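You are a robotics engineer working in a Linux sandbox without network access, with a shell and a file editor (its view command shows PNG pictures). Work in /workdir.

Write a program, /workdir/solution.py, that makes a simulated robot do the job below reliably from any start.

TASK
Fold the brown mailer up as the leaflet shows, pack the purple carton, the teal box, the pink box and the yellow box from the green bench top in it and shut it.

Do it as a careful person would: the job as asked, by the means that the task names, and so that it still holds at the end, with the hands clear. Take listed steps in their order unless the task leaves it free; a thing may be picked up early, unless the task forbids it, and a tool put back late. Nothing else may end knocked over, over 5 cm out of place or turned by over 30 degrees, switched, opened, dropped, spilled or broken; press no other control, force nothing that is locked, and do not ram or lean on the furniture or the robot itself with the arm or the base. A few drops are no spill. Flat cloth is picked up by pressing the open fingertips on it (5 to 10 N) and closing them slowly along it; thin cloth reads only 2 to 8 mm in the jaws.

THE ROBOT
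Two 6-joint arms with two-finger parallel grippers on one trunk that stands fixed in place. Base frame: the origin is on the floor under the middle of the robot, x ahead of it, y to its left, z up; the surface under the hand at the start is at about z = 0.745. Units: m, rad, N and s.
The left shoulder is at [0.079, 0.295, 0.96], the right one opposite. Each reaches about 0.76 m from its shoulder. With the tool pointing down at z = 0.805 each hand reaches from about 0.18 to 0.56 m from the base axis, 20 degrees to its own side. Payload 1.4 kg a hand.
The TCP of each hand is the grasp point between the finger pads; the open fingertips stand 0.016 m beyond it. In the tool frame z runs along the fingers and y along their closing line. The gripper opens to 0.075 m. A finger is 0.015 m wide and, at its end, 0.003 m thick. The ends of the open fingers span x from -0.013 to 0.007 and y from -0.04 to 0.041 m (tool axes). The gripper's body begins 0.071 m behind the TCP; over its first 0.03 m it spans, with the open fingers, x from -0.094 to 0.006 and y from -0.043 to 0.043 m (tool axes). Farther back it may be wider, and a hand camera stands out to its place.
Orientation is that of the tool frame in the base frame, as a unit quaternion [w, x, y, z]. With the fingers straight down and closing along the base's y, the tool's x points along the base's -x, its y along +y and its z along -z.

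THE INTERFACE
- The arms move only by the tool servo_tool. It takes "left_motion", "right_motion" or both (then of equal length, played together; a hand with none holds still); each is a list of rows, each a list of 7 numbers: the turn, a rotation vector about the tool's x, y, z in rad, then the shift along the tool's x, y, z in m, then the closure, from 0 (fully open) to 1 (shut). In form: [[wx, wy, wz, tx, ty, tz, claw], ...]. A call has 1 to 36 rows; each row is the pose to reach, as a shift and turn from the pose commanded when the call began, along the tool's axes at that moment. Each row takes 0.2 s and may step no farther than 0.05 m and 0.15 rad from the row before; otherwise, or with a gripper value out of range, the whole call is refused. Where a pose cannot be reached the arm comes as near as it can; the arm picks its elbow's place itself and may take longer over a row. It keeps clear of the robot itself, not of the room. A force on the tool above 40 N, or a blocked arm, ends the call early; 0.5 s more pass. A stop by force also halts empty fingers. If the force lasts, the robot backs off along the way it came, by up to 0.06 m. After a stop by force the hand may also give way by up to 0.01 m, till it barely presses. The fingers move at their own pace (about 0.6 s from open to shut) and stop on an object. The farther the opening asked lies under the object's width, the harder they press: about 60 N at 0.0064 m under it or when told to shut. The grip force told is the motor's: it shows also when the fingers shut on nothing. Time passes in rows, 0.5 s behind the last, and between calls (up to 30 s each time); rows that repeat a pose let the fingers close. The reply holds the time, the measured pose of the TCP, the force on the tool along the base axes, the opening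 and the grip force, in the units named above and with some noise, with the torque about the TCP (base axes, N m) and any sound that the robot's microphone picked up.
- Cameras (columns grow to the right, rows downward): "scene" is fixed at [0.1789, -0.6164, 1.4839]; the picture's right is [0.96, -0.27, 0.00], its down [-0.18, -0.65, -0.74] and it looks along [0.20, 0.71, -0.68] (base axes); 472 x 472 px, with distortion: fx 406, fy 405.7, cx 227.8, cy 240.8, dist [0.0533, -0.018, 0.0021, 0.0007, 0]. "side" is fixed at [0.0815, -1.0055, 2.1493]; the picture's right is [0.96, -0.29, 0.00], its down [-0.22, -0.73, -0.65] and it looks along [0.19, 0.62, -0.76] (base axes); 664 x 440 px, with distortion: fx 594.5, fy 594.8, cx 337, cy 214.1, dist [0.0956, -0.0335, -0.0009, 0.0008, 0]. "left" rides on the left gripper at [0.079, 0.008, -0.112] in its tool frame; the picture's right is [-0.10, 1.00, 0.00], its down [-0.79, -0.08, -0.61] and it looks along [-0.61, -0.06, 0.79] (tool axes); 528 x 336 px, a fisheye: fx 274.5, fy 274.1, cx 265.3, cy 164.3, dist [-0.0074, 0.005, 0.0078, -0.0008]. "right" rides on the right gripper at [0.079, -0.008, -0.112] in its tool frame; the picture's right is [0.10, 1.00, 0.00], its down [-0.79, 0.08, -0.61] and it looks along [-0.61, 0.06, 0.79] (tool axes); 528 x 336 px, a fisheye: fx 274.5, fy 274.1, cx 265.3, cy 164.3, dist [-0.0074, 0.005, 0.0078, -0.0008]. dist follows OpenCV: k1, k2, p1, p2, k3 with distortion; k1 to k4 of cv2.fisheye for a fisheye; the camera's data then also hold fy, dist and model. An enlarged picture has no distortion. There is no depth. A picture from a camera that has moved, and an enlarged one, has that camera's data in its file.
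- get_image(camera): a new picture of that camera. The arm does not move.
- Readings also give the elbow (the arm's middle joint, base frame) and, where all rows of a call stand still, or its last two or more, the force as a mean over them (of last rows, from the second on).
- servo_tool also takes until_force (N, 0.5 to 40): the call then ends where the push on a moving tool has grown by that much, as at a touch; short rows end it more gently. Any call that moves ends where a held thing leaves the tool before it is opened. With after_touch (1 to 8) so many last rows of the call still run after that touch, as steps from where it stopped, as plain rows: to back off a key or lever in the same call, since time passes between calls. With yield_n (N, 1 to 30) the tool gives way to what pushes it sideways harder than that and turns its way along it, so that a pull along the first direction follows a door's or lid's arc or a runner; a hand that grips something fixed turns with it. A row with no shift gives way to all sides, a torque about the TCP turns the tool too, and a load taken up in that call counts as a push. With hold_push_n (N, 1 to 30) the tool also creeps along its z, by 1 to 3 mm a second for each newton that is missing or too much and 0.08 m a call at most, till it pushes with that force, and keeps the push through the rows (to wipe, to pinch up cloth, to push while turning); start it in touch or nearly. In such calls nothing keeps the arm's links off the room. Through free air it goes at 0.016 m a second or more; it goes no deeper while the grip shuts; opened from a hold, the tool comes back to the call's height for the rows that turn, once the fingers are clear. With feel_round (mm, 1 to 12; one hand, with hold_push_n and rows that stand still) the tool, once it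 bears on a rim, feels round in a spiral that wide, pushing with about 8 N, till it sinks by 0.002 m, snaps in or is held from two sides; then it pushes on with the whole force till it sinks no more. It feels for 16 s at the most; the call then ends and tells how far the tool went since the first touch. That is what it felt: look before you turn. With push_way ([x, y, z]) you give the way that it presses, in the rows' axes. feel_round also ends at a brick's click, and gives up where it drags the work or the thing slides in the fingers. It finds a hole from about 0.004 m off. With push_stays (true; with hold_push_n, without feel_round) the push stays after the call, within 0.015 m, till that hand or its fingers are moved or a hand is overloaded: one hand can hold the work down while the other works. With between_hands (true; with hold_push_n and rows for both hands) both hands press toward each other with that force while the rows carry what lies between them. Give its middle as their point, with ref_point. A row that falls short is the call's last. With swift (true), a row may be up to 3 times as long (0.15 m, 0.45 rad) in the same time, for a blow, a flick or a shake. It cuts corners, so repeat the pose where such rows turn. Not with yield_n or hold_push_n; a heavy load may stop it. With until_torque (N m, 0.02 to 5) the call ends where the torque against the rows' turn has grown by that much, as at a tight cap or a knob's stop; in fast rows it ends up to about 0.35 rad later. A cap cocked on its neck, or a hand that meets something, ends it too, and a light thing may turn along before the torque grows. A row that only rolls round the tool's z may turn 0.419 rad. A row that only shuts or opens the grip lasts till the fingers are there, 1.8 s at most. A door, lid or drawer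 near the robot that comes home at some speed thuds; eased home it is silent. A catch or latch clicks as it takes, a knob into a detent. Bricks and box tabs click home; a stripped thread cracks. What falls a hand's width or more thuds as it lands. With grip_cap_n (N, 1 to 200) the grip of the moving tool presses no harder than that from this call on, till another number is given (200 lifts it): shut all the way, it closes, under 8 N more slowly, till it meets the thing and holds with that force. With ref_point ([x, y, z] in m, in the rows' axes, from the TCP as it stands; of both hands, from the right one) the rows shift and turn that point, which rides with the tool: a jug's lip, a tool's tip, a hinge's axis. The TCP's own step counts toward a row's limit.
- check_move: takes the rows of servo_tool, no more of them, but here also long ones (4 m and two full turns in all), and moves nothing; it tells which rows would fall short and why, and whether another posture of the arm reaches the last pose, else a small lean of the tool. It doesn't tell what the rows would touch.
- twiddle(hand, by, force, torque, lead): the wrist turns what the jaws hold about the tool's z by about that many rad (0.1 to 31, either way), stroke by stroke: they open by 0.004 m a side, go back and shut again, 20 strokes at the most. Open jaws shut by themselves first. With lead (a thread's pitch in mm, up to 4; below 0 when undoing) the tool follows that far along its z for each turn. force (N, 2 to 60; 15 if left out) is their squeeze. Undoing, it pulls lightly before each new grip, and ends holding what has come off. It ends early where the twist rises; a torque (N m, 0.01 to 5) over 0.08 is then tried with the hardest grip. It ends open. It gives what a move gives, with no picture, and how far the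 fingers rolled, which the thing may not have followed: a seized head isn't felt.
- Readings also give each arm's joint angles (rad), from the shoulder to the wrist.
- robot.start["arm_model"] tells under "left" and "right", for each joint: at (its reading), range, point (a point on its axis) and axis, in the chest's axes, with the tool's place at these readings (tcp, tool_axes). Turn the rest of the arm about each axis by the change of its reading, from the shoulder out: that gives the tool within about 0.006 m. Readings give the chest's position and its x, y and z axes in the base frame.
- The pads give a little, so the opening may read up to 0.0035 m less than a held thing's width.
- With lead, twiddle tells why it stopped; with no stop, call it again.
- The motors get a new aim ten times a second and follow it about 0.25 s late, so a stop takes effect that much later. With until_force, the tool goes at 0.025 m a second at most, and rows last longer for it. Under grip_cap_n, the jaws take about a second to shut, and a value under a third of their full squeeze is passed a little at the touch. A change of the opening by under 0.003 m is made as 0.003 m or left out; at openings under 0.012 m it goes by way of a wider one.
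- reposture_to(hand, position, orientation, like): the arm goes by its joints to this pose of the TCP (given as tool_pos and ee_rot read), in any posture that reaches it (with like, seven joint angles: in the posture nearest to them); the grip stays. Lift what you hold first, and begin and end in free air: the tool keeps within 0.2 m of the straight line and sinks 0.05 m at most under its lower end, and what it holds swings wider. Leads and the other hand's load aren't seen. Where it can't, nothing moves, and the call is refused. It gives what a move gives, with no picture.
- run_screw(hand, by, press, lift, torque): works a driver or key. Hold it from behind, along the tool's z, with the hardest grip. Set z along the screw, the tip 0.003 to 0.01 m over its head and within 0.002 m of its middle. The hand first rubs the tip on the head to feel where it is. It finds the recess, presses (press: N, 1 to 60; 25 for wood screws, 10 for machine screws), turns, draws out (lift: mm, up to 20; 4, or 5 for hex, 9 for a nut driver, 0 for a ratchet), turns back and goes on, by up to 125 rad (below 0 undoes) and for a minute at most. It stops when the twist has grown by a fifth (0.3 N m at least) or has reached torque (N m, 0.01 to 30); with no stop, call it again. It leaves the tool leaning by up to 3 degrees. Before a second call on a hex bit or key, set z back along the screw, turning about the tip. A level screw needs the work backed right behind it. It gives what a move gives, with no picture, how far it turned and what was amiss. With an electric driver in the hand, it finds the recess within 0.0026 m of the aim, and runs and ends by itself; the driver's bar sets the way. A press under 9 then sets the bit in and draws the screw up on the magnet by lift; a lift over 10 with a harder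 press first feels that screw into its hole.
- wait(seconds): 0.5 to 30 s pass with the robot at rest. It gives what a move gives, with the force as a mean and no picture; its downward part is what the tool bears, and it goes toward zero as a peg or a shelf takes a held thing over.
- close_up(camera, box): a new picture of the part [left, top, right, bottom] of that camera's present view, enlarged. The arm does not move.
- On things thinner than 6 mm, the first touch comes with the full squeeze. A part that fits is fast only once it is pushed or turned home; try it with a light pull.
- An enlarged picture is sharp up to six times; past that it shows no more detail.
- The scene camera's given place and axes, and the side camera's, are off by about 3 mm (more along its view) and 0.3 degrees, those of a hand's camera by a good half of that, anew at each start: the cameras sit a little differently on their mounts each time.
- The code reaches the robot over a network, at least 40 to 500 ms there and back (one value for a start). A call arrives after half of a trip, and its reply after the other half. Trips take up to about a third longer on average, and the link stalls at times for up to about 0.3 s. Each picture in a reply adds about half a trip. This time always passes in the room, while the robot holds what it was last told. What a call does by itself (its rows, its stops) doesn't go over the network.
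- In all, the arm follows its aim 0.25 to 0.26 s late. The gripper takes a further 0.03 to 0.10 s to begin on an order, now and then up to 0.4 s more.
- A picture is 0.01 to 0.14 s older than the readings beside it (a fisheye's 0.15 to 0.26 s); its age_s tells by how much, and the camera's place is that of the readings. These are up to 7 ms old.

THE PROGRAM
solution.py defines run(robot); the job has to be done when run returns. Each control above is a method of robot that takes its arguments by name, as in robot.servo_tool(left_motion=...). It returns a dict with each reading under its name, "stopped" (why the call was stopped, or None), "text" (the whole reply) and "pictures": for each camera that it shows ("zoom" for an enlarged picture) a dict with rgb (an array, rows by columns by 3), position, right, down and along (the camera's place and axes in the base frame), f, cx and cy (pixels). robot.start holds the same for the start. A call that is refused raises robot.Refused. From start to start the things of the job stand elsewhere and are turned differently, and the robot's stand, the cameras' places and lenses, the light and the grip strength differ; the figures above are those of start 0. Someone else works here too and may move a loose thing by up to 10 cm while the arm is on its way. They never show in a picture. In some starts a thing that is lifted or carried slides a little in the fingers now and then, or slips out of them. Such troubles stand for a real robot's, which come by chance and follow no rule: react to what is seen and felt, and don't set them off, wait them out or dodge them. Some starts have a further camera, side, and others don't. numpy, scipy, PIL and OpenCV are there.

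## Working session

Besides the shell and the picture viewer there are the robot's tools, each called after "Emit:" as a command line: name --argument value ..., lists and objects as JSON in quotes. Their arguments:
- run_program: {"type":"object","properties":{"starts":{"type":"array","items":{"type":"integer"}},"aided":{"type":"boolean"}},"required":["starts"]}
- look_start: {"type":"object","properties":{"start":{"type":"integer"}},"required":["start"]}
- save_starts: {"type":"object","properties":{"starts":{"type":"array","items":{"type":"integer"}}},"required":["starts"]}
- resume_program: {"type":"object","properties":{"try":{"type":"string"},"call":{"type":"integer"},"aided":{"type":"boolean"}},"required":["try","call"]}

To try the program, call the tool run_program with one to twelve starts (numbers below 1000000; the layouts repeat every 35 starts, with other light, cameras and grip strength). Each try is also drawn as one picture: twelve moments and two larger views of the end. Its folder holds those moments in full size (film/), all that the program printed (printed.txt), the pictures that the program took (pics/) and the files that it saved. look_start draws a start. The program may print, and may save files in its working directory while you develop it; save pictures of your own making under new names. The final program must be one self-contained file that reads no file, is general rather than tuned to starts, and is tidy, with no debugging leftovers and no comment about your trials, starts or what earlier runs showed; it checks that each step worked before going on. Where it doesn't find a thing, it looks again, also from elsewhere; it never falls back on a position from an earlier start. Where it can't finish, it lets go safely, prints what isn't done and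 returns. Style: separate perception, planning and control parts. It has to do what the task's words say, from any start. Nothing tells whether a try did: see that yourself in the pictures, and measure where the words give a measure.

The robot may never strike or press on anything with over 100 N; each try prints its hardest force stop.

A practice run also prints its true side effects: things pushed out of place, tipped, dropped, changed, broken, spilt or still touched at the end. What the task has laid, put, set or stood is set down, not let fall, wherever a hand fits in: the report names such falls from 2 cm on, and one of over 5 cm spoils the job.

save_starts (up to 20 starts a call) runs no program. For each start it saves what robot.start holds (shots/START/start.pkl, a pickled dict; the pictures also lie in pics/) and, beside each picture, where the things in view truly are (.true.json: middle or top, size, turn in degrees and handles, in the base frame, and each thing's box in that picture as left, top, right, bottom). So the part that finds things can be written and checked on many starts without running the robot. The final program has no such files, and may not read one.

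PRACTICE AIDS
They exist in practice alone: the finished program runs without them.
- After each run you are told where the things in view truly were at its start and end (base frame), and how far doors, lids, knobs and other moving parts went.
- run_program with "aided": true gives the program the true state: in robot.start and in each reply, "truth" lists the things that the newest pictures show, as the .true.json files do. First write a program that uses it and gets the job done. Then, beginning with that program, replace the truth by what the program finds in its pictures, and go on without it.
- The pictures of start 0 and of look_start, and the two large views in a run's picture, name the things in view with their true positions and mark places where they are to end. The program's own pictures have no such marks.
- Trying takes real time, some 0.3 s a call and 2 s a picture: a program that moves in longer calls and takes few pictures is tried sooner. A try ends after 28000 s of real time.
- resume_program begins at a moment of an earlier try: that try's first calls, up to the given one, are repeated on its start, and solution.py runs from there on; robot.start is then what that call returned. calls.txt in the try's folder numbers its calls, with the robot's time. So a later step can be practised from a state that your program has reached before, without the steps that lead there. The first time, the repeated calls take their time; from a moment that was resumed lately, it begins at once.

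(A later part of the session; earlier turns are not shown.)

```bash
cd /workdir; ls runs | tail -5; tail -5 solution.py; wc -l solution.py src/*
```

```text
072_start24
072_start3
072_start4
072_start8
072_start9
                print(f'Stopped in {name}: {e}');save('failed');job.let_go();break
        else: save('end');spy.say('== END',spy.news(),{_tiny(k):round(v) for k,v in spy.angles().items()})
    except Exception:
        print(traceback.format_exc())
    finally: dump()
  2178 solution.py
   135 src/1_geometry.py
   253 src/2_models.py
   302 src/3_perception.py
   396 src/4_planning.py
   232 src/5_control.py
   708 src/6_job.py
   150 src/hook.py
  4354 total
```

Emit:
run_program --starts '[1,24,3,9,20,8,0,25,19,21,7,14]' --aided true

```text
start 1: the program ran to its end; ended at 957 s after 515 calls; force stops 1, the hardest at 40 N; side effects: none; picture: runs/073_start1/film.png
truly, at the start (base frame, m): brown mailer middle [0.339, 0.056, 0.746], turned -81.0 degrees; purple carton middle [0.51, -0.233, 0.759], turned 2.0 degrees; brown mailer inside top [0.343, 0.056, 0.748], turned -81.0 degrees; teal box middle [0.408, -0.24, 0.753], turned -2.0 degrees; pink box middle [0.496, 0.334, 0.753], turned 79.0 degrees; yellow box middle [0.388, 0.398, 0.753], turned 115.0 degrees; brown mailer right front ear middle [0.269, -0.079, 0.746], turned to -0.0 degrees (shut 90.0, open 0.0); brown mailer right outer wall middle [0.361, -0.075, 0.746], turned to -0.0 degrees (shut 90.0, open 0.0); brown mailer front wall middle [0.248, 0.04, 0.746], turned to 0.0 degrees (shut 90.0, open 0.0); brown mailer right wall top middle [0.367, -0.112, 0.746], turned to 0.0 degrees (shut 90.0, open 0.0); brown mailer right inner wall middle [0.373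, -0.148, 0.746], turned to 0.0 degrees (shut 90.0, open 0.0); brown mailer left outer wall middle [0.318, 0.186, 0.746], turned to -0.0 degrees (shut 90.0, open 0.0); brown mailer left wall top middle [0.312, 0.223, 0.746], turned to 0.0 degrees (shut 90.0, open 0.0); brown mailer left front ear middle [0.229, 0.16, 0.746], turned to -0.0 degrees (shut 90.0, open 0.0); brown mailer right back ear middle [0.449, -0.049, 0.746], turned to 0.0 degrees (shut 90.0, open 0.0); brown mailer left inner wall middle [0.306, 0.259, 0.746], turned to 0.0 degrees (shut 90.0, open 0.0)
truly, at the end (base frame, m): brown mailer middle [0.392, 0.004, 0.746], turned -89.0 degrees; purple carton middle [0.416, -0.017, 0.762], turned 0.0 degrees; brown mailer inside top [0.396, 0.004, 0.748], turned -89.0 degrees; teal box middle [0.371, 0.004, 0.756], turned 88.0 degrees; pink box middle [0.393, 0.054, 0.756], turned 84.0 degrees; yellow box middle [0.375, -0.048, 0.756], turned 89.0 degrees; brown mailer left wall top middle [0.39, 0.099, 0.815], turned to 87.9 degrees (shut 90.0, open 0.0); brown mailer left lid wing middle [0.467, 0.117, 0.869], turned to -1.5 degrees (shut 90.0, open 0.0); brown mailer left front ear middle [0.357, 0.098, 0.779], turned to 89.5 degrees (shut 90.0, open 0.0); brown mailer left outer wall middle [0.39, 0.102, 0.781], turned to 89.6 degrees (shut 90.0, open 0.0); brown mailer left inner wall middle [0.39, 0.095, 0.781], turned to 91.5 degrees (shut 90.0, open 0.0); brown mailer left back ear middle [0.423, 0.099, 0.78], turned to 89.5 degrees (shut 90.0, open 0.0); brown mailer right lid wing middle [0.459, -0.104, 0.873], turned to 28.8 degrees (shut 90.0, open 0.0); brown mailer right wall top middle [0.394, -0.091, 0.815], turned to 74.4 degrees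 (shut 90.0, open 0.0); brown mailer right outer wall middle [0.394, -0.095, 0.781], turned to 89.8 degrees (shut 90.0, open 0.0); brown mailer right inner wall middle [0.394, -0.088, 0.783], turned to 104.7 degrees (shut 90.0, open 0.0)
truly, parts that move: brown mailer right front ear turns from 90 (shut) to 0 (open) degrees: -0 at the start, -5.2 to 163.1 on the way, 89.6 at the end; brown mailer right outer wall turns from 90 (shut) to 0 (open) degrees: -0 at the start, -0 to 90.4 on the way, 89.8 at the end; brown mailer front wall turns from 90 (shut) to 0 (open) degrees: 0 at the start, 0 to 137.4 on the way, 89.4 at the end; brown mailer right wall top turns from 90 (shut) to 0 (open) degrees: 0 at the start, 0 to 81.2 on the way, 74.4 at the end; brown mailer right inner wall turns from 90 (shut) to 0 (open) degrees: 0 at the start, 0 to 130.7 on the way, 104.7 at the end; brown mailer left outer wall turns from 90 (shut) to 0 (open) degrees: -0 at the start, -0 to 90.4 on the way, 89.6 at the end; brown mailer left wall top turns from 90 (shut) to 0 (open) degrees: 0 at the start, -0.1 to 98.2 on the way, 87.9 at the end; brown mailer left front ear turns from 90 (shut) to 0 (open) degrees: -0 at the start, -5.2 to 161 on the way, 89.5 at the end
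Trying again: the left wing is not folded.
Stopped in fold the lid's flaps and shut it: the lid is not shut

start 24: the program ran to its end; ended at 1079 s after 487 calls; force stops 1, the hardest at 40 N; side effects: none; picture: runs/073_start24/film.png
truly, at the start (base frame, m): brown mailer middle [0.458, -0.006, 0.746], turned -87.0 degrees; purple carton middle [0.341, -0.218, 0.759], turned -82.0 degrees; brown mailer inside top [0.462, -0.006, 0.748], turned -87.0 degrees; teal box middle [0.63, -0.205, 0.753], turned -29.0 degrees; pink box middle [0.526, 0.39, 0.753], turned -1.0 degrees; yellow box middle [0.625, 0.235, 0.753], turned 108.0 degrees; brown mailer right front ear middle [0.373, -0.132, 0.746], turned to -0.0 degrees (shut 90.0, open 0.0); brown mailer front wall middle [0.366, -0.011, 0.746], turned to 0.0 degrees (shut 90.0, open 0.0); brown mailer right outer wall middle [0.465, -0.139, 0.746], turned to -0.0 degrees (shut 90.0, open 0.0); brown mailer right wall top middle [0.467, -0.176, 0.746], turned to 0.0 degrees (shut 90.0, open 0.0); brown mailer left front ear middle [0.36, 0.11, 0.746], turned to -0.0 degrees (shut 90.0, open 0.0); brown mailer right inner wall middle [0.469, -0.213, 0.746], turned to 0.0 degrees (shut 90.0, open 0.0); brown mailer left outer wall middle [0.451, 0.126, 0.746], turned to -0.0 degrees (shut 90.0, open 0.0); brown mailer right back ear middle [0.556, -0.123, 0.746], turned to 0.0 degrees (shut 90.0, open 0.0); brown mailer back wall middle [0.551, -0.001, 0.746], turned to -0.0 degrees (shut 90.0, open 0.0); brown mailer left inner wall middle [0.447, 0.2, 0.746], turned to 0.0 degrees (shut 90.0, open 0.0)
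truly, at the end (base frame, m): brown mailer middle [0.402, 0.014, 0.746], turned -87.0 degrees; purple carton middle [0.334, 0.435, 0.759], turned -76.0 degrees; brown mailer inside top [0.406, 0.014, 0.748], turned -87.0 degrees; teal box middle [0.579, 0.445, 0.753], turned -73.0 degrees; pink box middle [0.422, 0.435, 0.753], turned -75.0 degrees; yellow box middle [0.502, 0.438, 0.753], turned 106.0 degrees; brown mailer left inner wall middle [0.391, 0.22, 0.747], turned to -0.2 degrees (shut 90.0, open 0.0); brown mailer left wall top middle [0.393, 0.183, 0.747], turned to 0.3 degrees (shut 90.0, open 0.0); brown mailer left front ear middle [0.359, 0.106, 0.783], turned to 90.6 degrees (shut 90.0, open 0.0); brown mailer left outer wall middle [0.395, 0.146, 0.747], turned to 0.0 degrees (shut 90.0, open 0.0); brown mailer left lid wing middle [0.496, 0.132, 0.864], turned to -0.7 degrees (shut 90.0, open 0.0); brown mailer left back ear middle [0.438, 0.111, 0.785], turned to 90.1 degrees (shut 90.0, open 0.0); brown mailer right wall top middle [0.41, -0.128, 0.803], turned to 15.1 degrees (shut 90.0, open 0.0); brown mailer right inner wall middle [0.409, -0.105, 0.828], turned to 71.4 degrees (shut 90.0, open 0.0); brown mailer right outer wall middle [0.409, -0.106, 0.773], turned to 51.4 degrees (shut 90.0, open 0.0); brown mailer right front ear middle [0.369, -0.077, 0.783], turned to 103.3 degrees (shut 90.0, open 0.0)
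truly, parts that move: brown mailer right front ear turns from 90 (shut) to 0 (open) degrees: -0 at the start, -3.1 to 172 on the way, 103.3 at the end; brown mailer front wall turns from 90 (shut) to 0 (open) degrees: 0 at the start, 0 to 136.1 on the way, 80.6 at the end; brown mailer right outer wall turns from 90 (shut) to 0 (open) degrees: -0 at the start, -0.1 to 90.4 on the way, 51.4 at the end; brown mailer right wall top turns from 90 (shut) to 0 (open) degrees: 0 at the start, -7.4 to 66.1 on the way, 15.1 at the end; brown mailer left front ear turns from 90 (shut) to 0 (open) degrees: -0 at the start, -3.1 to 160.4 on the way, 90.6 at the end; brown mailer right inner wall turns from 90 (shut) to 0 (open) degrees: 0 at the start, 0 to 120.6 on the way, 71.4 at the end; brown mailer left outer wall turns from 90 (shut) to 0 (open) degrees: -0 at the start, -0 to 4.4 on the way, 0 at the end; brown mailer right back ear turns from 90 (shut) to 0 (open) degrees: 0 at the start, -1 to 149.3 on the way, 87.6 at the end
Trying again: stopped in row 5 (right hand): the arm was blocked (hand on something outside); the commanded pose is now the measured one.
Trying again: the right side wall has sprung back.
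Trying again: the right side wall is not between the fingers.
Trying again: the right side wall is not between the fingers.
Trying again: the right side wall is not between the fingers.
Stopped in roll the side walls in: the right side wall is not locked

start 3: the program ran to its end; ended at 979 s after 522 calls; force stops 0; side effects: none; picture: runs/073_start3/film.png
truly, at the start (base frame, m): brown mailer middle [0.394, 0.023, 0.747], turned -117.0 degrees; purple carton middle [0.569, -0.24, 0.759], turned -8.0 degrees; brown mailer inside top [0.398, 0.021, 0.748], turned -117.0 degrees; teal box middle [0.413, -0.21, 0.753], turned 132.0 degrees; pink box middle [0.443, 0.436, 0.753], turned -49.0 degrees; yellow box middle [0.601, 0.157, 0.753], turned -161.0 degrees; brown mailer right front ear middle [0.258, -0.044, 0.747], turned to -0.0 degrees (shut 90.0, open 0.0); brown mailer right outer wall middle [0.334, -0.095, 0.746], turned to -0.0 degrees (shut 90.0, open 0.0); brown mailer right wall top middle [0.318, -0.128, 0.746], turned to 0.0 degrees (shut 90.0, open 0.0); brown mailer right inner wall middle [0.301, -0.161, 0.746], turned to 0.0 degrees (shut 90.0, open 0.0); brown mailer front wall middle [0.311, 0.065, 0.747], turned to 0.0 degrees (shut 90.0, open 0.0); brown mailer left front ear middle [0.367, 0.173, 0.747], turned to -0.0 degrees (shut 90.0, open 0.0); brown mailer right back ear middle [0.421, -0.126, 0.746], turned to 0.0 degrees (shut 90.0, open 0.0); brown mailer left outer wall middle [0.454, 0.142, 0.747], turned to -0.0 degrees (shut 90.0, open 0.0); brown mailer back wall middle [0.477, -0.019, 0.747], turned to 0.0 degrees (shut 90.0, open 0.0); brown mailer left wall top middle [0.471, 0.175,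 0.747], turned to -0.0 degrees (shut 90.0, open 0.0)
truly, at the end (base frame, m): brown mailer middle [0.391, 0.005, 0.746], turned -90.0 degrees; purple carton middle [0.416, -0.014, 0.762], turned -180.0 degrees; brown mailer inside top [0.395, 0.005, 0.748], turned -90.0 degrees; teal box middle [0.372, 0.005, 0.756], turned 88.0 degrees; pink box middle [0.39, 0.052, 0.756], turned -95.0 degrees; yellow box middle [0.373, -0.047, 0.756], turned -89.0 degrees; brown mailer right wall top middle [0.391, -0.09, 0.815], turned to 76.1 degrees (shut 90.0, open 0.0); brown mailer left wall top middle [0.391, 0.101, 0.815], turned to 80.8 degrees (shut 90.0, open 0.0); brown mailer right front ear middle [0.358, -0.09, 0.78], turned to 89.5 degrees (shut 90.0, open 0.0); brown mailer right lid wing middle [0.389, -0.077, 0.795], turned to 100.5 degrees (shut 90.0, open 0.0); brown mailer right outer wall middle [0.391, -0.093, 0.781], turned to 89.8 degrees (shut 90.0, open 0.0); brown mailer right inner wall middle [0.391, -0.086, 0.783], turned to 103.2 degrees (shut 90.0, open 0.0); brown mailer left front ear middle [0.358, 0.1, 0.78], turned to 89.5 degrees (shut 90.0, open 0.0); brown mailer left lid wing middle [0.389, 0.086, 0.795], turned to 105.5 degrees (shut 90.0, open 0.0); brown mailer left outer wall middle [0.391, 0.104, 0.781], turned to 89.7 degrees (shut 90.0, open 0.0); brown mailer left inner wall middle [0.391, 0.097, 0.782], turned to 98.6 degrees (shut 90.0, open 0.0)
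truly, parts that move: brown mailer right front ear turns from 90 (shut) to 0 (open) degrees: -0 at the start, -11.2 to 159.2 on the way, 89.5 at the end; brown mailer right outer wall turns from 90 (shut) to 0 (open) degrees: -0 at the start, -0 to 90.4 on the way, 89.8 at the end; brown mailer right wall top turns from 90 (shut) to 0 (open) degrees: 0 at the start, 0 to 80.1 on the way, 76.1 at the end; brown mailer right inner wall turns from 90 (shut) to 0 (open) degrees: 0 at the start, -0.1 to 119.8 on the way, 103.2 at the end; brown mailer front wall turns from 90 (shut) to 0 (open) degrees: 0 at the start, 0 to 140.4 on the way, 89.2 at the end; brown mailer left front ear turns from 90 (shut) to 0 (open) degrees: -0 at the start, -11.2 to 160 on the way, 89.5 at the end; brown mailer right back ear turns from 90 (shut) to 0 (open) degrees: 0 at the start, -1.2 to 154.4 on the way, 89.6 at the end; brown mailer left outer wall turns from 90 (shut) to 0 (open) degrees: -0 at the start, -0 to 90.4 on the way, 89.7 at the end
Trying again: stopped in row 5 (right hand): the arm was blocked; the commanded pose is now the measured one.

start 9: the program ran to its end; ended at 960 s after 458 calls; force stops 0; side effects: none; picture: runs/073_start9/film.png
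truly, at the start (base frame, m): brown mailer middle [0.444, -0.113, 0.746], turned -103.0 degrees; purple carton middle [0.503, -0.398, 0.759], turned -50.0 degrees; brown mailer inside top [0.448, -0.114, 0.748], turned -103.0 degrees; teal box middle [0.624, -0.368, 0.753], turned -21.0 degrees; pink box middle [0.431, 0.31, 0.753], turned 16.0 degrees; yellow box middle [0.422, 0.194, 0.753], turned -173.0 degrees; brown mailer left front ear middle [0.382, 0.026, 0.746], turned to -0.0 degrees (shut 90.0, open 0.0); brown mailer left wall top middle [0.482, 0.053, 0.746], turned to 0.0 degrees (shut 90.0, open 0.0); brown mailer left outer wall middle [0.474, 0.016, 0.746], turned to -0.0 degrees (shut 90.0, open 0.0); brown mailer left inner wall middle [0.491, 0.088, 0.746], turned to 0.0 degrees (shut 90.0, open 0.0); brown mailer front wall middle [0.354, -0.092, 0.746], turned to 0.0 degrees (shut 90.0, open 0.0); brown mailer left back ear middle [0.561, -0.015, 0.746], turned to 0.0 degrees (shut 90.0, open 0.0); brown mailer right inner wall middle [0.398, -0.314, 0.746], turned to 0.0 degrees (shut 90.0, open 0.0); brown mailer right front ear middle [0.328, -0.211, 0.746], turned to -0.0 degrees (shut 90.0, open 0.0); brown mailer right wall top middle [0.406, -0.278, 0.746], turned to 0.0 degrees (shut 90.0, open 0.0); brown mailer back wall middle [0.535, -0.134, 0.746], turned to -0.0 degrees (shut 90.0, open 0.0)
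truly, at the end (base frame, m): brown mailer middle [0.399, -0.077, 0.746], turned -91.0 degrees; purple carton middle [0.331, 0.362, 0.759], turned -76.0 degrees; brown mailer inside top [0.403, -0.077, 0.748], turned -91.0 degrees; teal box middle [0.583, 0.364, 0.753], turned 104.0 degrees; pink box middle [0.426, 0.362, 0.753], turned -76.0 degrees; yellow box middle [0.505, 0.365, 0.753], turned -72.0 degrees; brown mailer right lid wing middle [0.451, -0.189, 0.872], turned to 16.9 degrees (shut 90.0, open 0.0); brown mailer right wall top middle [0.397, -0.172, 0.816], turned to 73.2 degrees (shut 90.0, open 0.0); brown mailer right front ear middle [0.365, -0.172, 0.779], turned to 89.6 degrees (shut 90.0, open 0.0); brown mailer right outer wall middle [0.397, -0.176, 0.781], turned to 89.8 degrees (shut 90.0, open 0.0); brown mailer right inner wall middle [0.397, -0.169, 0.783], turned to 106.0 degrees (shut 90.0, open 0.0); brown mailer right back ear middle [0.43, -0.173, 0.779], turned to 89.6 degrees (shut 90.0, open 0.0); brown mailer left wall top middle [0.401, 0.065, 0.803], turned to 10.1 degrees (shut 90.0, open 0.0); brown mailer tuck flap middle [0.463, -0.078, 0.96], turned to -1.5 degrees (shut 90.0, open 0.0); brown mailer left inner wall middle [0.401, 0.041, 0.826], turned to 80.1 degrees (shut 90.0, open 0.0); brown mailer front wall middle [0.341, -0.076, 0.78], turned to 91.1 degrees (shut 90.0, open 0.0)
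truly, parts that move: brown mailer left front ear turns from 90 (shut) to 0 (open) degrees: -0 at the start, -5.5 to 160.5 on the way, 91 at the end; brown mailer left wall top turns from 90 (shut) to 0 (open) degrees: 0 at the start, -18.1 to 98.4 on the way, 10.1 at the end; brown mailer left outer wall turns from 90 (shut) to 0 (open) degrees: -0 at the start, -0 to 90.4 on the way, 52.4 at the end; brown mailer left inner wall turns from 90 (shut) to 0 (open) degrees: 0 at the start, -0.1 to 134.3 on the way, 80.1 at the end; brown mailer front wall turns from 90 (shut) to 0 (open) degrees: 0 at the start, 0 to 137.6 on the way, 91.1 at the end; brown mailer left back ear turns from 90 (shut) to 0 (open) degrees: 0 at the start, -3.2 to 150.1 on the way, 89.4 at the end; brown mailer right inner wall turns from 90 (shut) to 0 (open) degrees: 0 at the start, 0 to 107.2 on the way, 106 at the end; brown mailer right front ear turns from 90 (shut) to 0 (open) degrees: -0 at the start, -5.5 to 161.6 on the way, 89.6 at the end
Trying again: the left side wall is not between the fingers.
Trying again: the left side wall is not between the fingers.
Trying again: the left side wall is not between the fingers.
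Trying again: the left side wall is not between the fingers.
Stopped in roll the side walls in: the left side wall is not locked

start 20: the program ran to its end; ended at 1004 s after 508 calls; force stops 0; side effects: none; picture: runs/073_start20/film.png
truly, at the start (base frame, m): brown mailer middle [0.465, 0.114, 0.746], turned -84.0 degrees; purple carton middle [0.407, -0.202, 0.759], turned 76.0 degrees; brown mailer inside top [0.469, 0.114, 0.748], turned -84.0 degrees; teal box middle [0.658, -0.095, 0.753], turned -136.0 degrees; pink box middle [0.584, 0.352, 0.753], turned -18.0 degrees; yellow box middle [0.467, 0.416, 0.753], turned 24.0 degrees; brown mailer right front ear middle [0.385, -0.016, 0.746], turned to -0.0 degrees (shut 90.0, open 0.0); brown mailer right wall top middle [0.481, -0.055, 0.746], turned to 0.0 degrees (shut 90.0, open 0.0); brown mailer right inner wall middle [0.485, -0.092, 0.746], turned to 0.0 degrees (shut 90.0, open 0.0); brown mailer right outer wall middle [0.478, -0.018, 0.746], turned to -0.0 degrees (shut 90.0, open 0.0); brown mailer front wall middle [0.372, 0.105, 0.746], turned to 0.0 degrees (shut 90.0, open 0.0); brown mailer right back ear middle [0.568, 0.002, 0.746], turned to 0.0 degrees (shut 90.0, open 0.0); brown mailer left front ear middle [0.361, 0.226, 0.746], turned to -0.0 degrees (shut 90.0, open 0.0); brown mailer left inner wall middle [0.444, 0.32, 0.746], turned to 0.0 degrees (shut 90.0, open 0.0); brown mailer back wall middle [0.557, 0.123, 0.746], turned to -0.0 degrees (shut 90.0, open 0.0); brown mailer left wall top middle [0.448, 0.283, 0.746], turned to 0.0 degrees (shut 90.0, open 0.0)
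truly, at the end (base frame, m): brown mailer middle [0.388, -0.006, 0.746], turned -90.0 degrees; purple carton middle [0.413, -0.026, 0.762], turned -1.0 degrees; brown mailer inside top [0.392, -0.006, 0.748], turned -90.0 degrees; teal box middle [0.37, -0.005, 0.756], turned -92.0 degrees; pink box middle [0.389, 0.044, 0.756], turned -94.0 degrees; yellow box middle [0.37, -0.056, 0.756], turned 90.0 degrees; brown mailer left lid wing middle [0.463, 0.107, 0.87], turned to -1.4 degrees (shut 90.0, open 0.0); brown mailer left wall top middle [0.388, 0.089, 0.815], turned to 80.3 degrees (shut 90.0, open 0.0); brown mailer left front ear middle [0.355, 0.089, 0.779], turned to 89.5 degrees (shut 90.0, open 0.0); brown mailer left outer wall middle [0.388, 0.092, 0.781], turned to 89.7 degrees (shut 90.0, open 0.0); brown mailer left inner wall middle [0.388, 0.085, 0.782], turned to 99.0 degrees (shut 90.0, open 0.0); brown mailer right lid wing middle [0.453, -0.115, 0.873], turned to 28.1 degrees (shut 90.0, open 0.0); brown mailer left back ear middle [0.421, 0.089, 0.78], turned to 89.5 degrees (shut 90.0, open 0.0); brown mailer right wall top middle [0.389, -0.101, 0.815], turned to 75.5 degrees (shut 90.0, open 0.0); brown mailer right outer wall middle [0.389, -0.105, 0.781], turned to 89.8 degrees (shut 90.0, open 0.0); brown mailer right inner wall middle [0.389, -0.098, 0.783], turned to 103.7 degrees (shut 90.0, open 0.0)
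truly, parts that move: brown mailer right front ear turns from 90 (shut) to 0 (open) degrees: -0 at the start, -5.3 to 159.3 on the way, 90 at the end; brown mailer right wall top turns from 90 (shut) to 0 (open) degrees: 0 at the start, 0 to 80.2 on the way, 75.5 at the end; brown mailer right inner wall turns from 90 (shut) to 0 (open) degrees: 0 at the start, 0 to 121.1 on the way, 103.7 at the end; brown mailer right outer wall turns from 90 (shut) to 0 (open) degrees: -0 at the start, -0 to 90.4 on the way, 89.8 at the end; brown mailer front wall turns from 90 (shut) to 0 (open) degrees: 0 at the start, -0.1 to 137.4 on the way, 89.4 at the end; brown mailer right back ear turns from 90 (shut) to 0 (open) degrees: 0 at the start, -1.1 to 152.2 on the way, 90 at the end; brown mailer left front ear turns from 90 (shut) to 0 (open) degrees: -0 at the start, -5.3 to 159.6 on the way, 89.5 at the end; brown mailer left inner wall turns from 90 (shut) to 0 (open) degrees: 0 at the start, 0 to 107.2 on the way, 99 at the end
Trying again: the yellow box is not in the jaws.
Trying again: the left wing is not folded.
Stopped in fold the lid's flaps and shut it: the lid is not shut

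start 8: the program ran to its end; ended at 1091 s after 565 calls; force stops 1, the hardest at 40 N; side effects: none; picture: runs/073_start8/film.png
truly, at the start (base frame, m): brown mailer middle [0.378, 0.107, 0.746], turned -95.0 degrees; purple carton middle [0.391, -0.239, 0.759], turned 12.0 degrees; brown mailer inside top [0.382, 0.106, 0.748], turned -95.0 degrees; teal box middle [0.631, -0.172, 0.753], turned -150.0 degrees; pink box middle [0.364, 0.4, 0.753], turned 170.0 degrees; yellow box middle [0.619, 0.284, 0.753], turned 113.0 degrees; brown mailer right front ear middle [0.276, -0.006, 0.746], turned to -0.0 degrees (shut 90.0, open 0.0); brown mailer right wall top middle [0.363, -0.062, 0.746], turned to 0.0 degrees (shut 90.0, open 0.0); brown mailer right inner wall middle [0.36, -0.099, 0.746], turned to 0.0 degrees (shut 90.0, open 0.0); brown mailer right outer wall middle [0.366, -0.025, 0.746], turned to -0.0 degrees (shut 90.0, open 0.0); brown mailer front wall middle [0.286, 0.115, 0.746], turned to 0.0 degrees (shut 90.0, open 0.0); brown mailer left front ear middle [0.298, 0.236, 0.746], turned to -0.0 degrees (shut 90.0, open 0.0); brown mailer left outer wall middle [0.39, 0.239, 0.746], turned to -0.0 degrees (shut 90.0, open 0.0); brown mailer left wall top middle [0.393, 0.276, 0.746], turned to 0.0 degrees (shut 90.0, open 0.0); brown mailer left inner wall middle [0.397, 0.312, 0.746], turned to 0.0 degrees (shut 90.0, open 0.0); brown mailer right back ear middle [0.459, -0.022, 0.746], turned to 0.0 degrees (shut 90.0, open 0.0)
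truly, at the end (base frame, m): brown mailer middle [0.384, 0.005, 0.746], turned -88.0 degrees; purple carton middle [0.41, -0.018, 0.762], turned 1.0 degrees; brown mailer inside top [0.388, 0.005, 0.748], turned -88.0 degrees; teal box middle [0.364, 0.002, 0.756], turned -90.0 degrees; pink box middle [0.38, 0.054, 0.756], turned 82.0 degrees; yellow box middle [0.368, -0.048, 0.756], turned 91.0 degrees; brown mailer right wall top middle [0.386, -0.091, 0.815], turned to 80.8 degrees (shut 90.0, open 0.0); brown mailer left wall top middle [0.381, 0.1, 0.815], turned to 81.8 degrees (shut 90.0, open 0.0); brown mailer right front ear middle [0.353, -0.091, 0.779], turned to 89.5 degrees (shut 90.0, open 0.0); brown mailer right outer wall middle [0.387, -0.094, 0.781], turned to 89.7 degrees (shut 90.0, open 0.0); brown mailer right lid wing middle [0.387, -0.078, 0.787], turned to 100.7 degrees (shut 90.0, open 0.0); brown mailer right inner wall middle [0.386, -0.087, 0.782], turned to 98.5 degrees (shut 90.0, open 0.0); brown mailer left front ear middle [0.348, 0.099, 0.779], turned to 89.5 degrees (shut 90.0, open 0.0); brown mailer left outer wall middle [0.381, 0.103, 0.781], turned to 89.6 degrees (shut 90.0, open 0.0); brown mailer left lid wing middle [0.383, 0.087, 0.787], turned to 100.2 degrees (shut 90.0, open 0.0); brown mailer left inner wall middle [0.381, 0.096, 0.782], turned to 97.5 degrees (shut 90.0, open 0.0)
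truly, parts that move: brown mailer right front ear turns from 90 (shut) to 0 (open) degrees: -0 at the start, -4.8 to 163.6 on the way, 89.5 at the end; brown mailer right wall top turns from 90 (shut) to 0 (open) degrees: 0 at the start, 0 to 84.6 on the way, 80.8 at the end; brown mailer right inner wall turns from 90 (shut) to 0 (open) degrees: 0 at the start, 0 to 111.3 on the way, 98.5 at the end; brown mailer right outer wall turns from 90 (shut) to 0 (open) degrees: -0 at the start, -0 to 90.4 on the way, 89.7 at the end; brown mailer front wall turns from 90 (shut) to 0 (open) degrees: 0 at the start, 0 to 137.2 on the way, 89.3 at the end; brown mailer left front ear turns from 90 (shut) to 0 (open) degrees: -0 at the start, -4.8 to 160 on the way, 89.5 at the end; brown mailer left outer wall turns from 90 (shut) to 0 (open) degrees: -0 at the start, -0 to 90.4 on the way, 89.6 at the end; brown mailer left wall top turns from 90 (shut) to 0 (open) degrees: 0 at the start, 0 to 98 on the way, 81.8 at the end
Trying again: stopped in row 3 (right hand): the force on the tool passed its limit at 40 N (the readings are from after the stop); the commanded pose is now the measured one.
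Trying again: the right side wall is not between the fingers.

start 0: the program ran to its end; ended at 867 s after 492 calls; force stops 0; side effects: none; picture: runs/073_start0/film.png
truly, at the start (base frame, m): brown mailer middle [0.436, 0.137, 0.746], turned 158.0 degrees; purple carton middle [0.554, -0.167, 0.759], turned 34.0 degrees; brown mailer inside top [0.435, 0.133, 0.748], turned 158.0 degrees; teal box middle [0.269, -0.225, 0.753], turned 92.0 degrees; pink box middle [0.279, 0.354, 0.753], turned -42.0 degrees; yellow box middle [0.543, 0.309, 0.753], turned 91.0 degrees; brown mailer right lid wing middle [0.262, 0.008, 0.746], turned to 0.0 degrees (shut 90.0, open 0.0); brown mailer tuck flap middle [0.333, -0.115, 0.746], turned to -0.0 degrees (shut 90.0, open 0.0); brown mailer lid middle [0.366, -0.034, 0.746], turned to -0.0 degrees (shut 90.0, open 0.0); brown mailer right outer wall middle [0.314, 0.187, 0.746], turned to -0.0 degrees (shut 90.0, open 0.0); brown mailer right wall top middle [0.279, 0.201, 0.746], turned to 0.0 degrees (shut 90.0, open 0.0); brown mailer right front ear middle [0.359, 0.268, 0.746], turned to -0.0 degrees (shut 90.0, open 0.0); brown mailer right back ear middle [0.289, 0.098, 0.746], turned to 0.0 degrees (shut 90.0, open 0.0); brown mailer right inner wall middle [0.245, 0.215, 0.746], turned to 0.0 degrees (shut 90.0, open 0.0); brown mailer back wall middle [0.401, 0.051, 0.746], turned to -0.0 degrees (shut 90.0, open 0.0); brown mailer front wall middle [0.471, 0.223, 0.746], turned to 0.0 degrees (shut 90.0, open 0.0)
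truly, at the end (base frame, m): brown mailer middle [0.463, 0.006, 0.746], turned -114.0 degrees; purple carton middle [0.289, 0.445, 0.759], turned 148.0 degrees; brown mailer inside top [0.467, 0.005, 0.748], turned -114.0 degrees; teal box middle [0.539, 0.447, 0.753], turned -74.0 degrees; pink box middle [0.381, 0.448, 0.753], turned -77.0 degrees; yellow box middle [0.46, 0.449, 0.753], turned 104.0 degrees; brown mailer right wall top middle [0.402, -0.133, 0.793], turned to 24.3 degrees (shut 90.0, open 0.0); brown mailer right inner wall middle [0.411, -0.111, 0.819], turned to 74.2 degrees (shut 90.0, open 0.0); brown mailer left front ear middle [0.458, 0.113, 0.787], turned to 88.9 degrees (shut 90.0, open 0.0); brown mailer right lid wing middle [0.501, -0.13, 0.87], turned to 28.2 degrees (shut 90.0, open 0.0); brown mailer right outer wall middle [0.413, -0.108, 0.768], turned to 39.9 degrees (shut 90.0, open 0.0); brown mailer left inner wall middle [0.547, 0.195, 0.747], turned to 0.0 degrees (shut 90.0, open 0.0); brown mailer right front ear middle [0.38, -0.064, 0.787], turned to 83.7 degrees (shut 90.0, open 0.0); brown mailer left wall top middle [0.532, 0.162, 0.747], turned to 0.3 degrees (shut 90.0, open 0.0); brown mailer right back ear middle [0.462, -0.098, 0.785], turned to 87.9 degrees (shut 90.0, open 0.0); brown mailer front wall middle [0.397, 0.036, 0.777], turned to 66.2 degrees (shut 90.0, open 0.0)
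truly, parts that move: brown mailer right lid wing turns from 90 (shut) to 0 (open) degrees: 0 at the start, 0 to 63.4 on the way, 28.2 at the end; brown mailer tuck flap turns from 90 (shut) to 0 (open) degrees: -0 at the start, -0 to 0.3 on the way, 0.2 at the end; brown mailer lid turns from 90 (shut) to 0 (open) degrees: -0 at the start, -12.3 to 0.1 on the way, -11.3 at the end; brown mailer right outer wall turns from 90 (shut) to 0 (open) degrees: -0 at the start, -0 to 90.4 on the way, 39.9 at the end; brown mailer right wall top turns from 90 (shut) to 0 (open) degrees: 0 at the start, -1.6 to 58.6 on the way, 24.3 at the end; brown mailer right front ear turns from 90 (shut) to 0 (open) degrees: -0 at the start, -6.3 to 172 on the way, 83.7 at the end; brown mailer right back ear turns from 90 (shut) to 0 (open) degrees: 0 at the start, -1.1 to 152.7 on the way, 87.9 at the end; brown mailer right inner wall turns from 90 (shut) to 0 (open) degrees: 0 at the start, -0.1 to 134.2 on the way, 74.2 at the end
Trying again: stopped in row 4 (right hand): the arm was blocked; the commanded pose is now the measured one.
Trying again: the right side wall is not between the fingers.
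Trying again: the right side wall is not between the fingers.
Trying again: the right side wall is not between the fingers.
Stopped in roll the side walls in: the right side wall is not locked

start 25: the program ran to its end; ended at 962 s after 490 calls; force stops 0; side effects: none; picture: runs/073_start25/film.png
truly, at the start (base frame, m): brown mailer middle [0.355, 0.199, 0.746], turned -163.0 degrees; purple carton middle [0.537, -0.166, 0.759], turned -20.0 degrees; brown mailer inside top [0.356, 0.196, 0.748], turned -163.0 degrees; teal box middle [0.204, -0.155, 0.753], turned 143.0 degrees; pink box middle [0.234, 0.367, 0.753], turned -16.0 degrees; yellow box middle [0.338, 0.476, 0.753], turned 75.0 degrees; brown mailer right lid wing middle [0.301, -0.01, 0.746], turned to 0.0 degrees (shut 90.0, open 0.0); brown mailer front wall middle [0.328, 0.288, 0.746], turned to 0.0 degrees (shut 90.0, open 0.0); brown mailer right back ear middle [0.266, 0.076, 0.746], turned to 0.0 degrees (shut 90.0, open 0.0); brown mailer right front ear middle [0.212, 0.252, 0.746], turned to -0.0 degrees (shut 90.0, open 0.0); brown mailer right outer wall middle [0.228, 0.161, 0.746], turned to -0.0 degrees (shut 90.0, open 0.0); brown mailer lid middle [0.409, 0.023, 0.746], turned to -0.0 degrees (shut 90.0, open 0.0); brown mailer back wall middle [0.382, 0.11, 0.746], turned to -0.0 degrees (shut 90.0, open 0.0); brown mailer right wall top middle [0.193, 0.15, 0.746], turned to -0.0 degrees (shut 90.0, open 0.0); brown mailer left front ear middle [0.444, 0.322, 0.746], turned to -0.0 degrees (shut 90.0, open 0.0); brown mailer right inner wall middle [0.157, 0.139, 0.746], turned to -0.0 degrees (shut 90.0, open 0.0)
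truly, at the end (base frame, m): brown mailer middle [0.392, 0.024, 0.746], turned -109.0 degrees; purple carton middle [0.287, 0.448, 0.759], turned -31.0 degrees; brown mailer inside top [0.396, 0.023, 0.748], turned -109.0 degrees; teal box middle [0.561, 0.444, 0.753], turned 102.0 degrees; pink box middle [0.411, 0.449, 0.753], turned -78.0 degrees; yellow box middle [0.495, 0.443, 0.753], turned 103.0 degrees; brown mailer right inner wall middle [0.346, -0.111, 0.829], turned to 66.6 degrees (shut 90.0, open 0.0); brown mailer left inner wall middle [0.458, 0.22, 0.747], turned to -0.1 degrees (shut 90.0, open 0.0); brown mailer left front ear middle [0.387, 0.125, 0.783], turned to 91.8 degrees (shut 90.0, open 0.0); brown mailer right wall top middle [0.344, -0.119, 0.795], turned to -1.2 degrees (shut 90.0, open 0.0); brown mailer left wall top middle [0.446, 0.185, 0.747], turned to 0.5 degrees (shut 90.0, open 0.0); brown mailer left outer wall middle [0.434, 0.15, 0.747], turned to 0.1 degrees (shut 90.0, open 0.0); brown mailer right lid wing middle [0.437, -0.103, 0.872], turned to 40.7 degrees (shut 90.0, open 0.0); brown mailer left back ear middle [0.462, 0.104, 0.784], turned to 83.2 degrees (shut 90.0, open 0.0); brown mailer right outer wall middle [0.353, -0.093, 0.77], turned to 43.1 degrees (shut 90.0, open 0.0); brown mailer left lid wing middle [0.521, 0.099, 0.865], turned to -0.9 degrees (shut 90.0, open 0.0)
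truly, parts that move: brown mailer right lid wing turns from 90 (shut) to 0 (open) degrees: 0 at the start, 0 to 66.7 on the way, 40.7 at the end; brown mailer front wall turns from 90 (shut) to 0 (open) degrees: 0 at the start, 0 to 137.3 on the way, 81.9 at the end; brown mailer right back ear turns from 90 (shut) to 0 (open) degrees: 0 at the start, -1.2 to 151.7 on the way, 90 at the end; brown mailer right front ear turns from 90 (shut) to 0 (open) degrees: -0 at the start, -5 to 160 on the way, 90.6 at the end; brown mailer right outer wall turns from 90 (shut) to 0 (open) degrees: -0 at the start, -0 to 90.8 on the way, 43.1 at the end; brown mailer lid turns from 90 (shut) to 0 (open) degrees: -0 at the start, -21.8 to 0.2 on the way, -11.5 at the end; brown mailer back wall turns from 90 (shut) to 0 (open) degrees: -0 at the start, -0.4 to 137.2 on the way, 77.6 at the end; brown mailer right wall top turns from 90 (shut) to 0 (open) degrees: -0 at the start, -14.3 to 69.5 on the way, -1.2 at the end
Trying again: the right side wall has sprung back.
Trying again: the right side wall is not between the fingers.
Trying again: the right side wall is not between the fingers.
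Trying again: the right side wall is not between the fingers.
Stopped in roll the side walls in: the right side wall is not locked

start 19: the program ran to its end; ended at 871 s after 461 calls; force stops 0; side effects: none; picture: runs/073_start19/film.png
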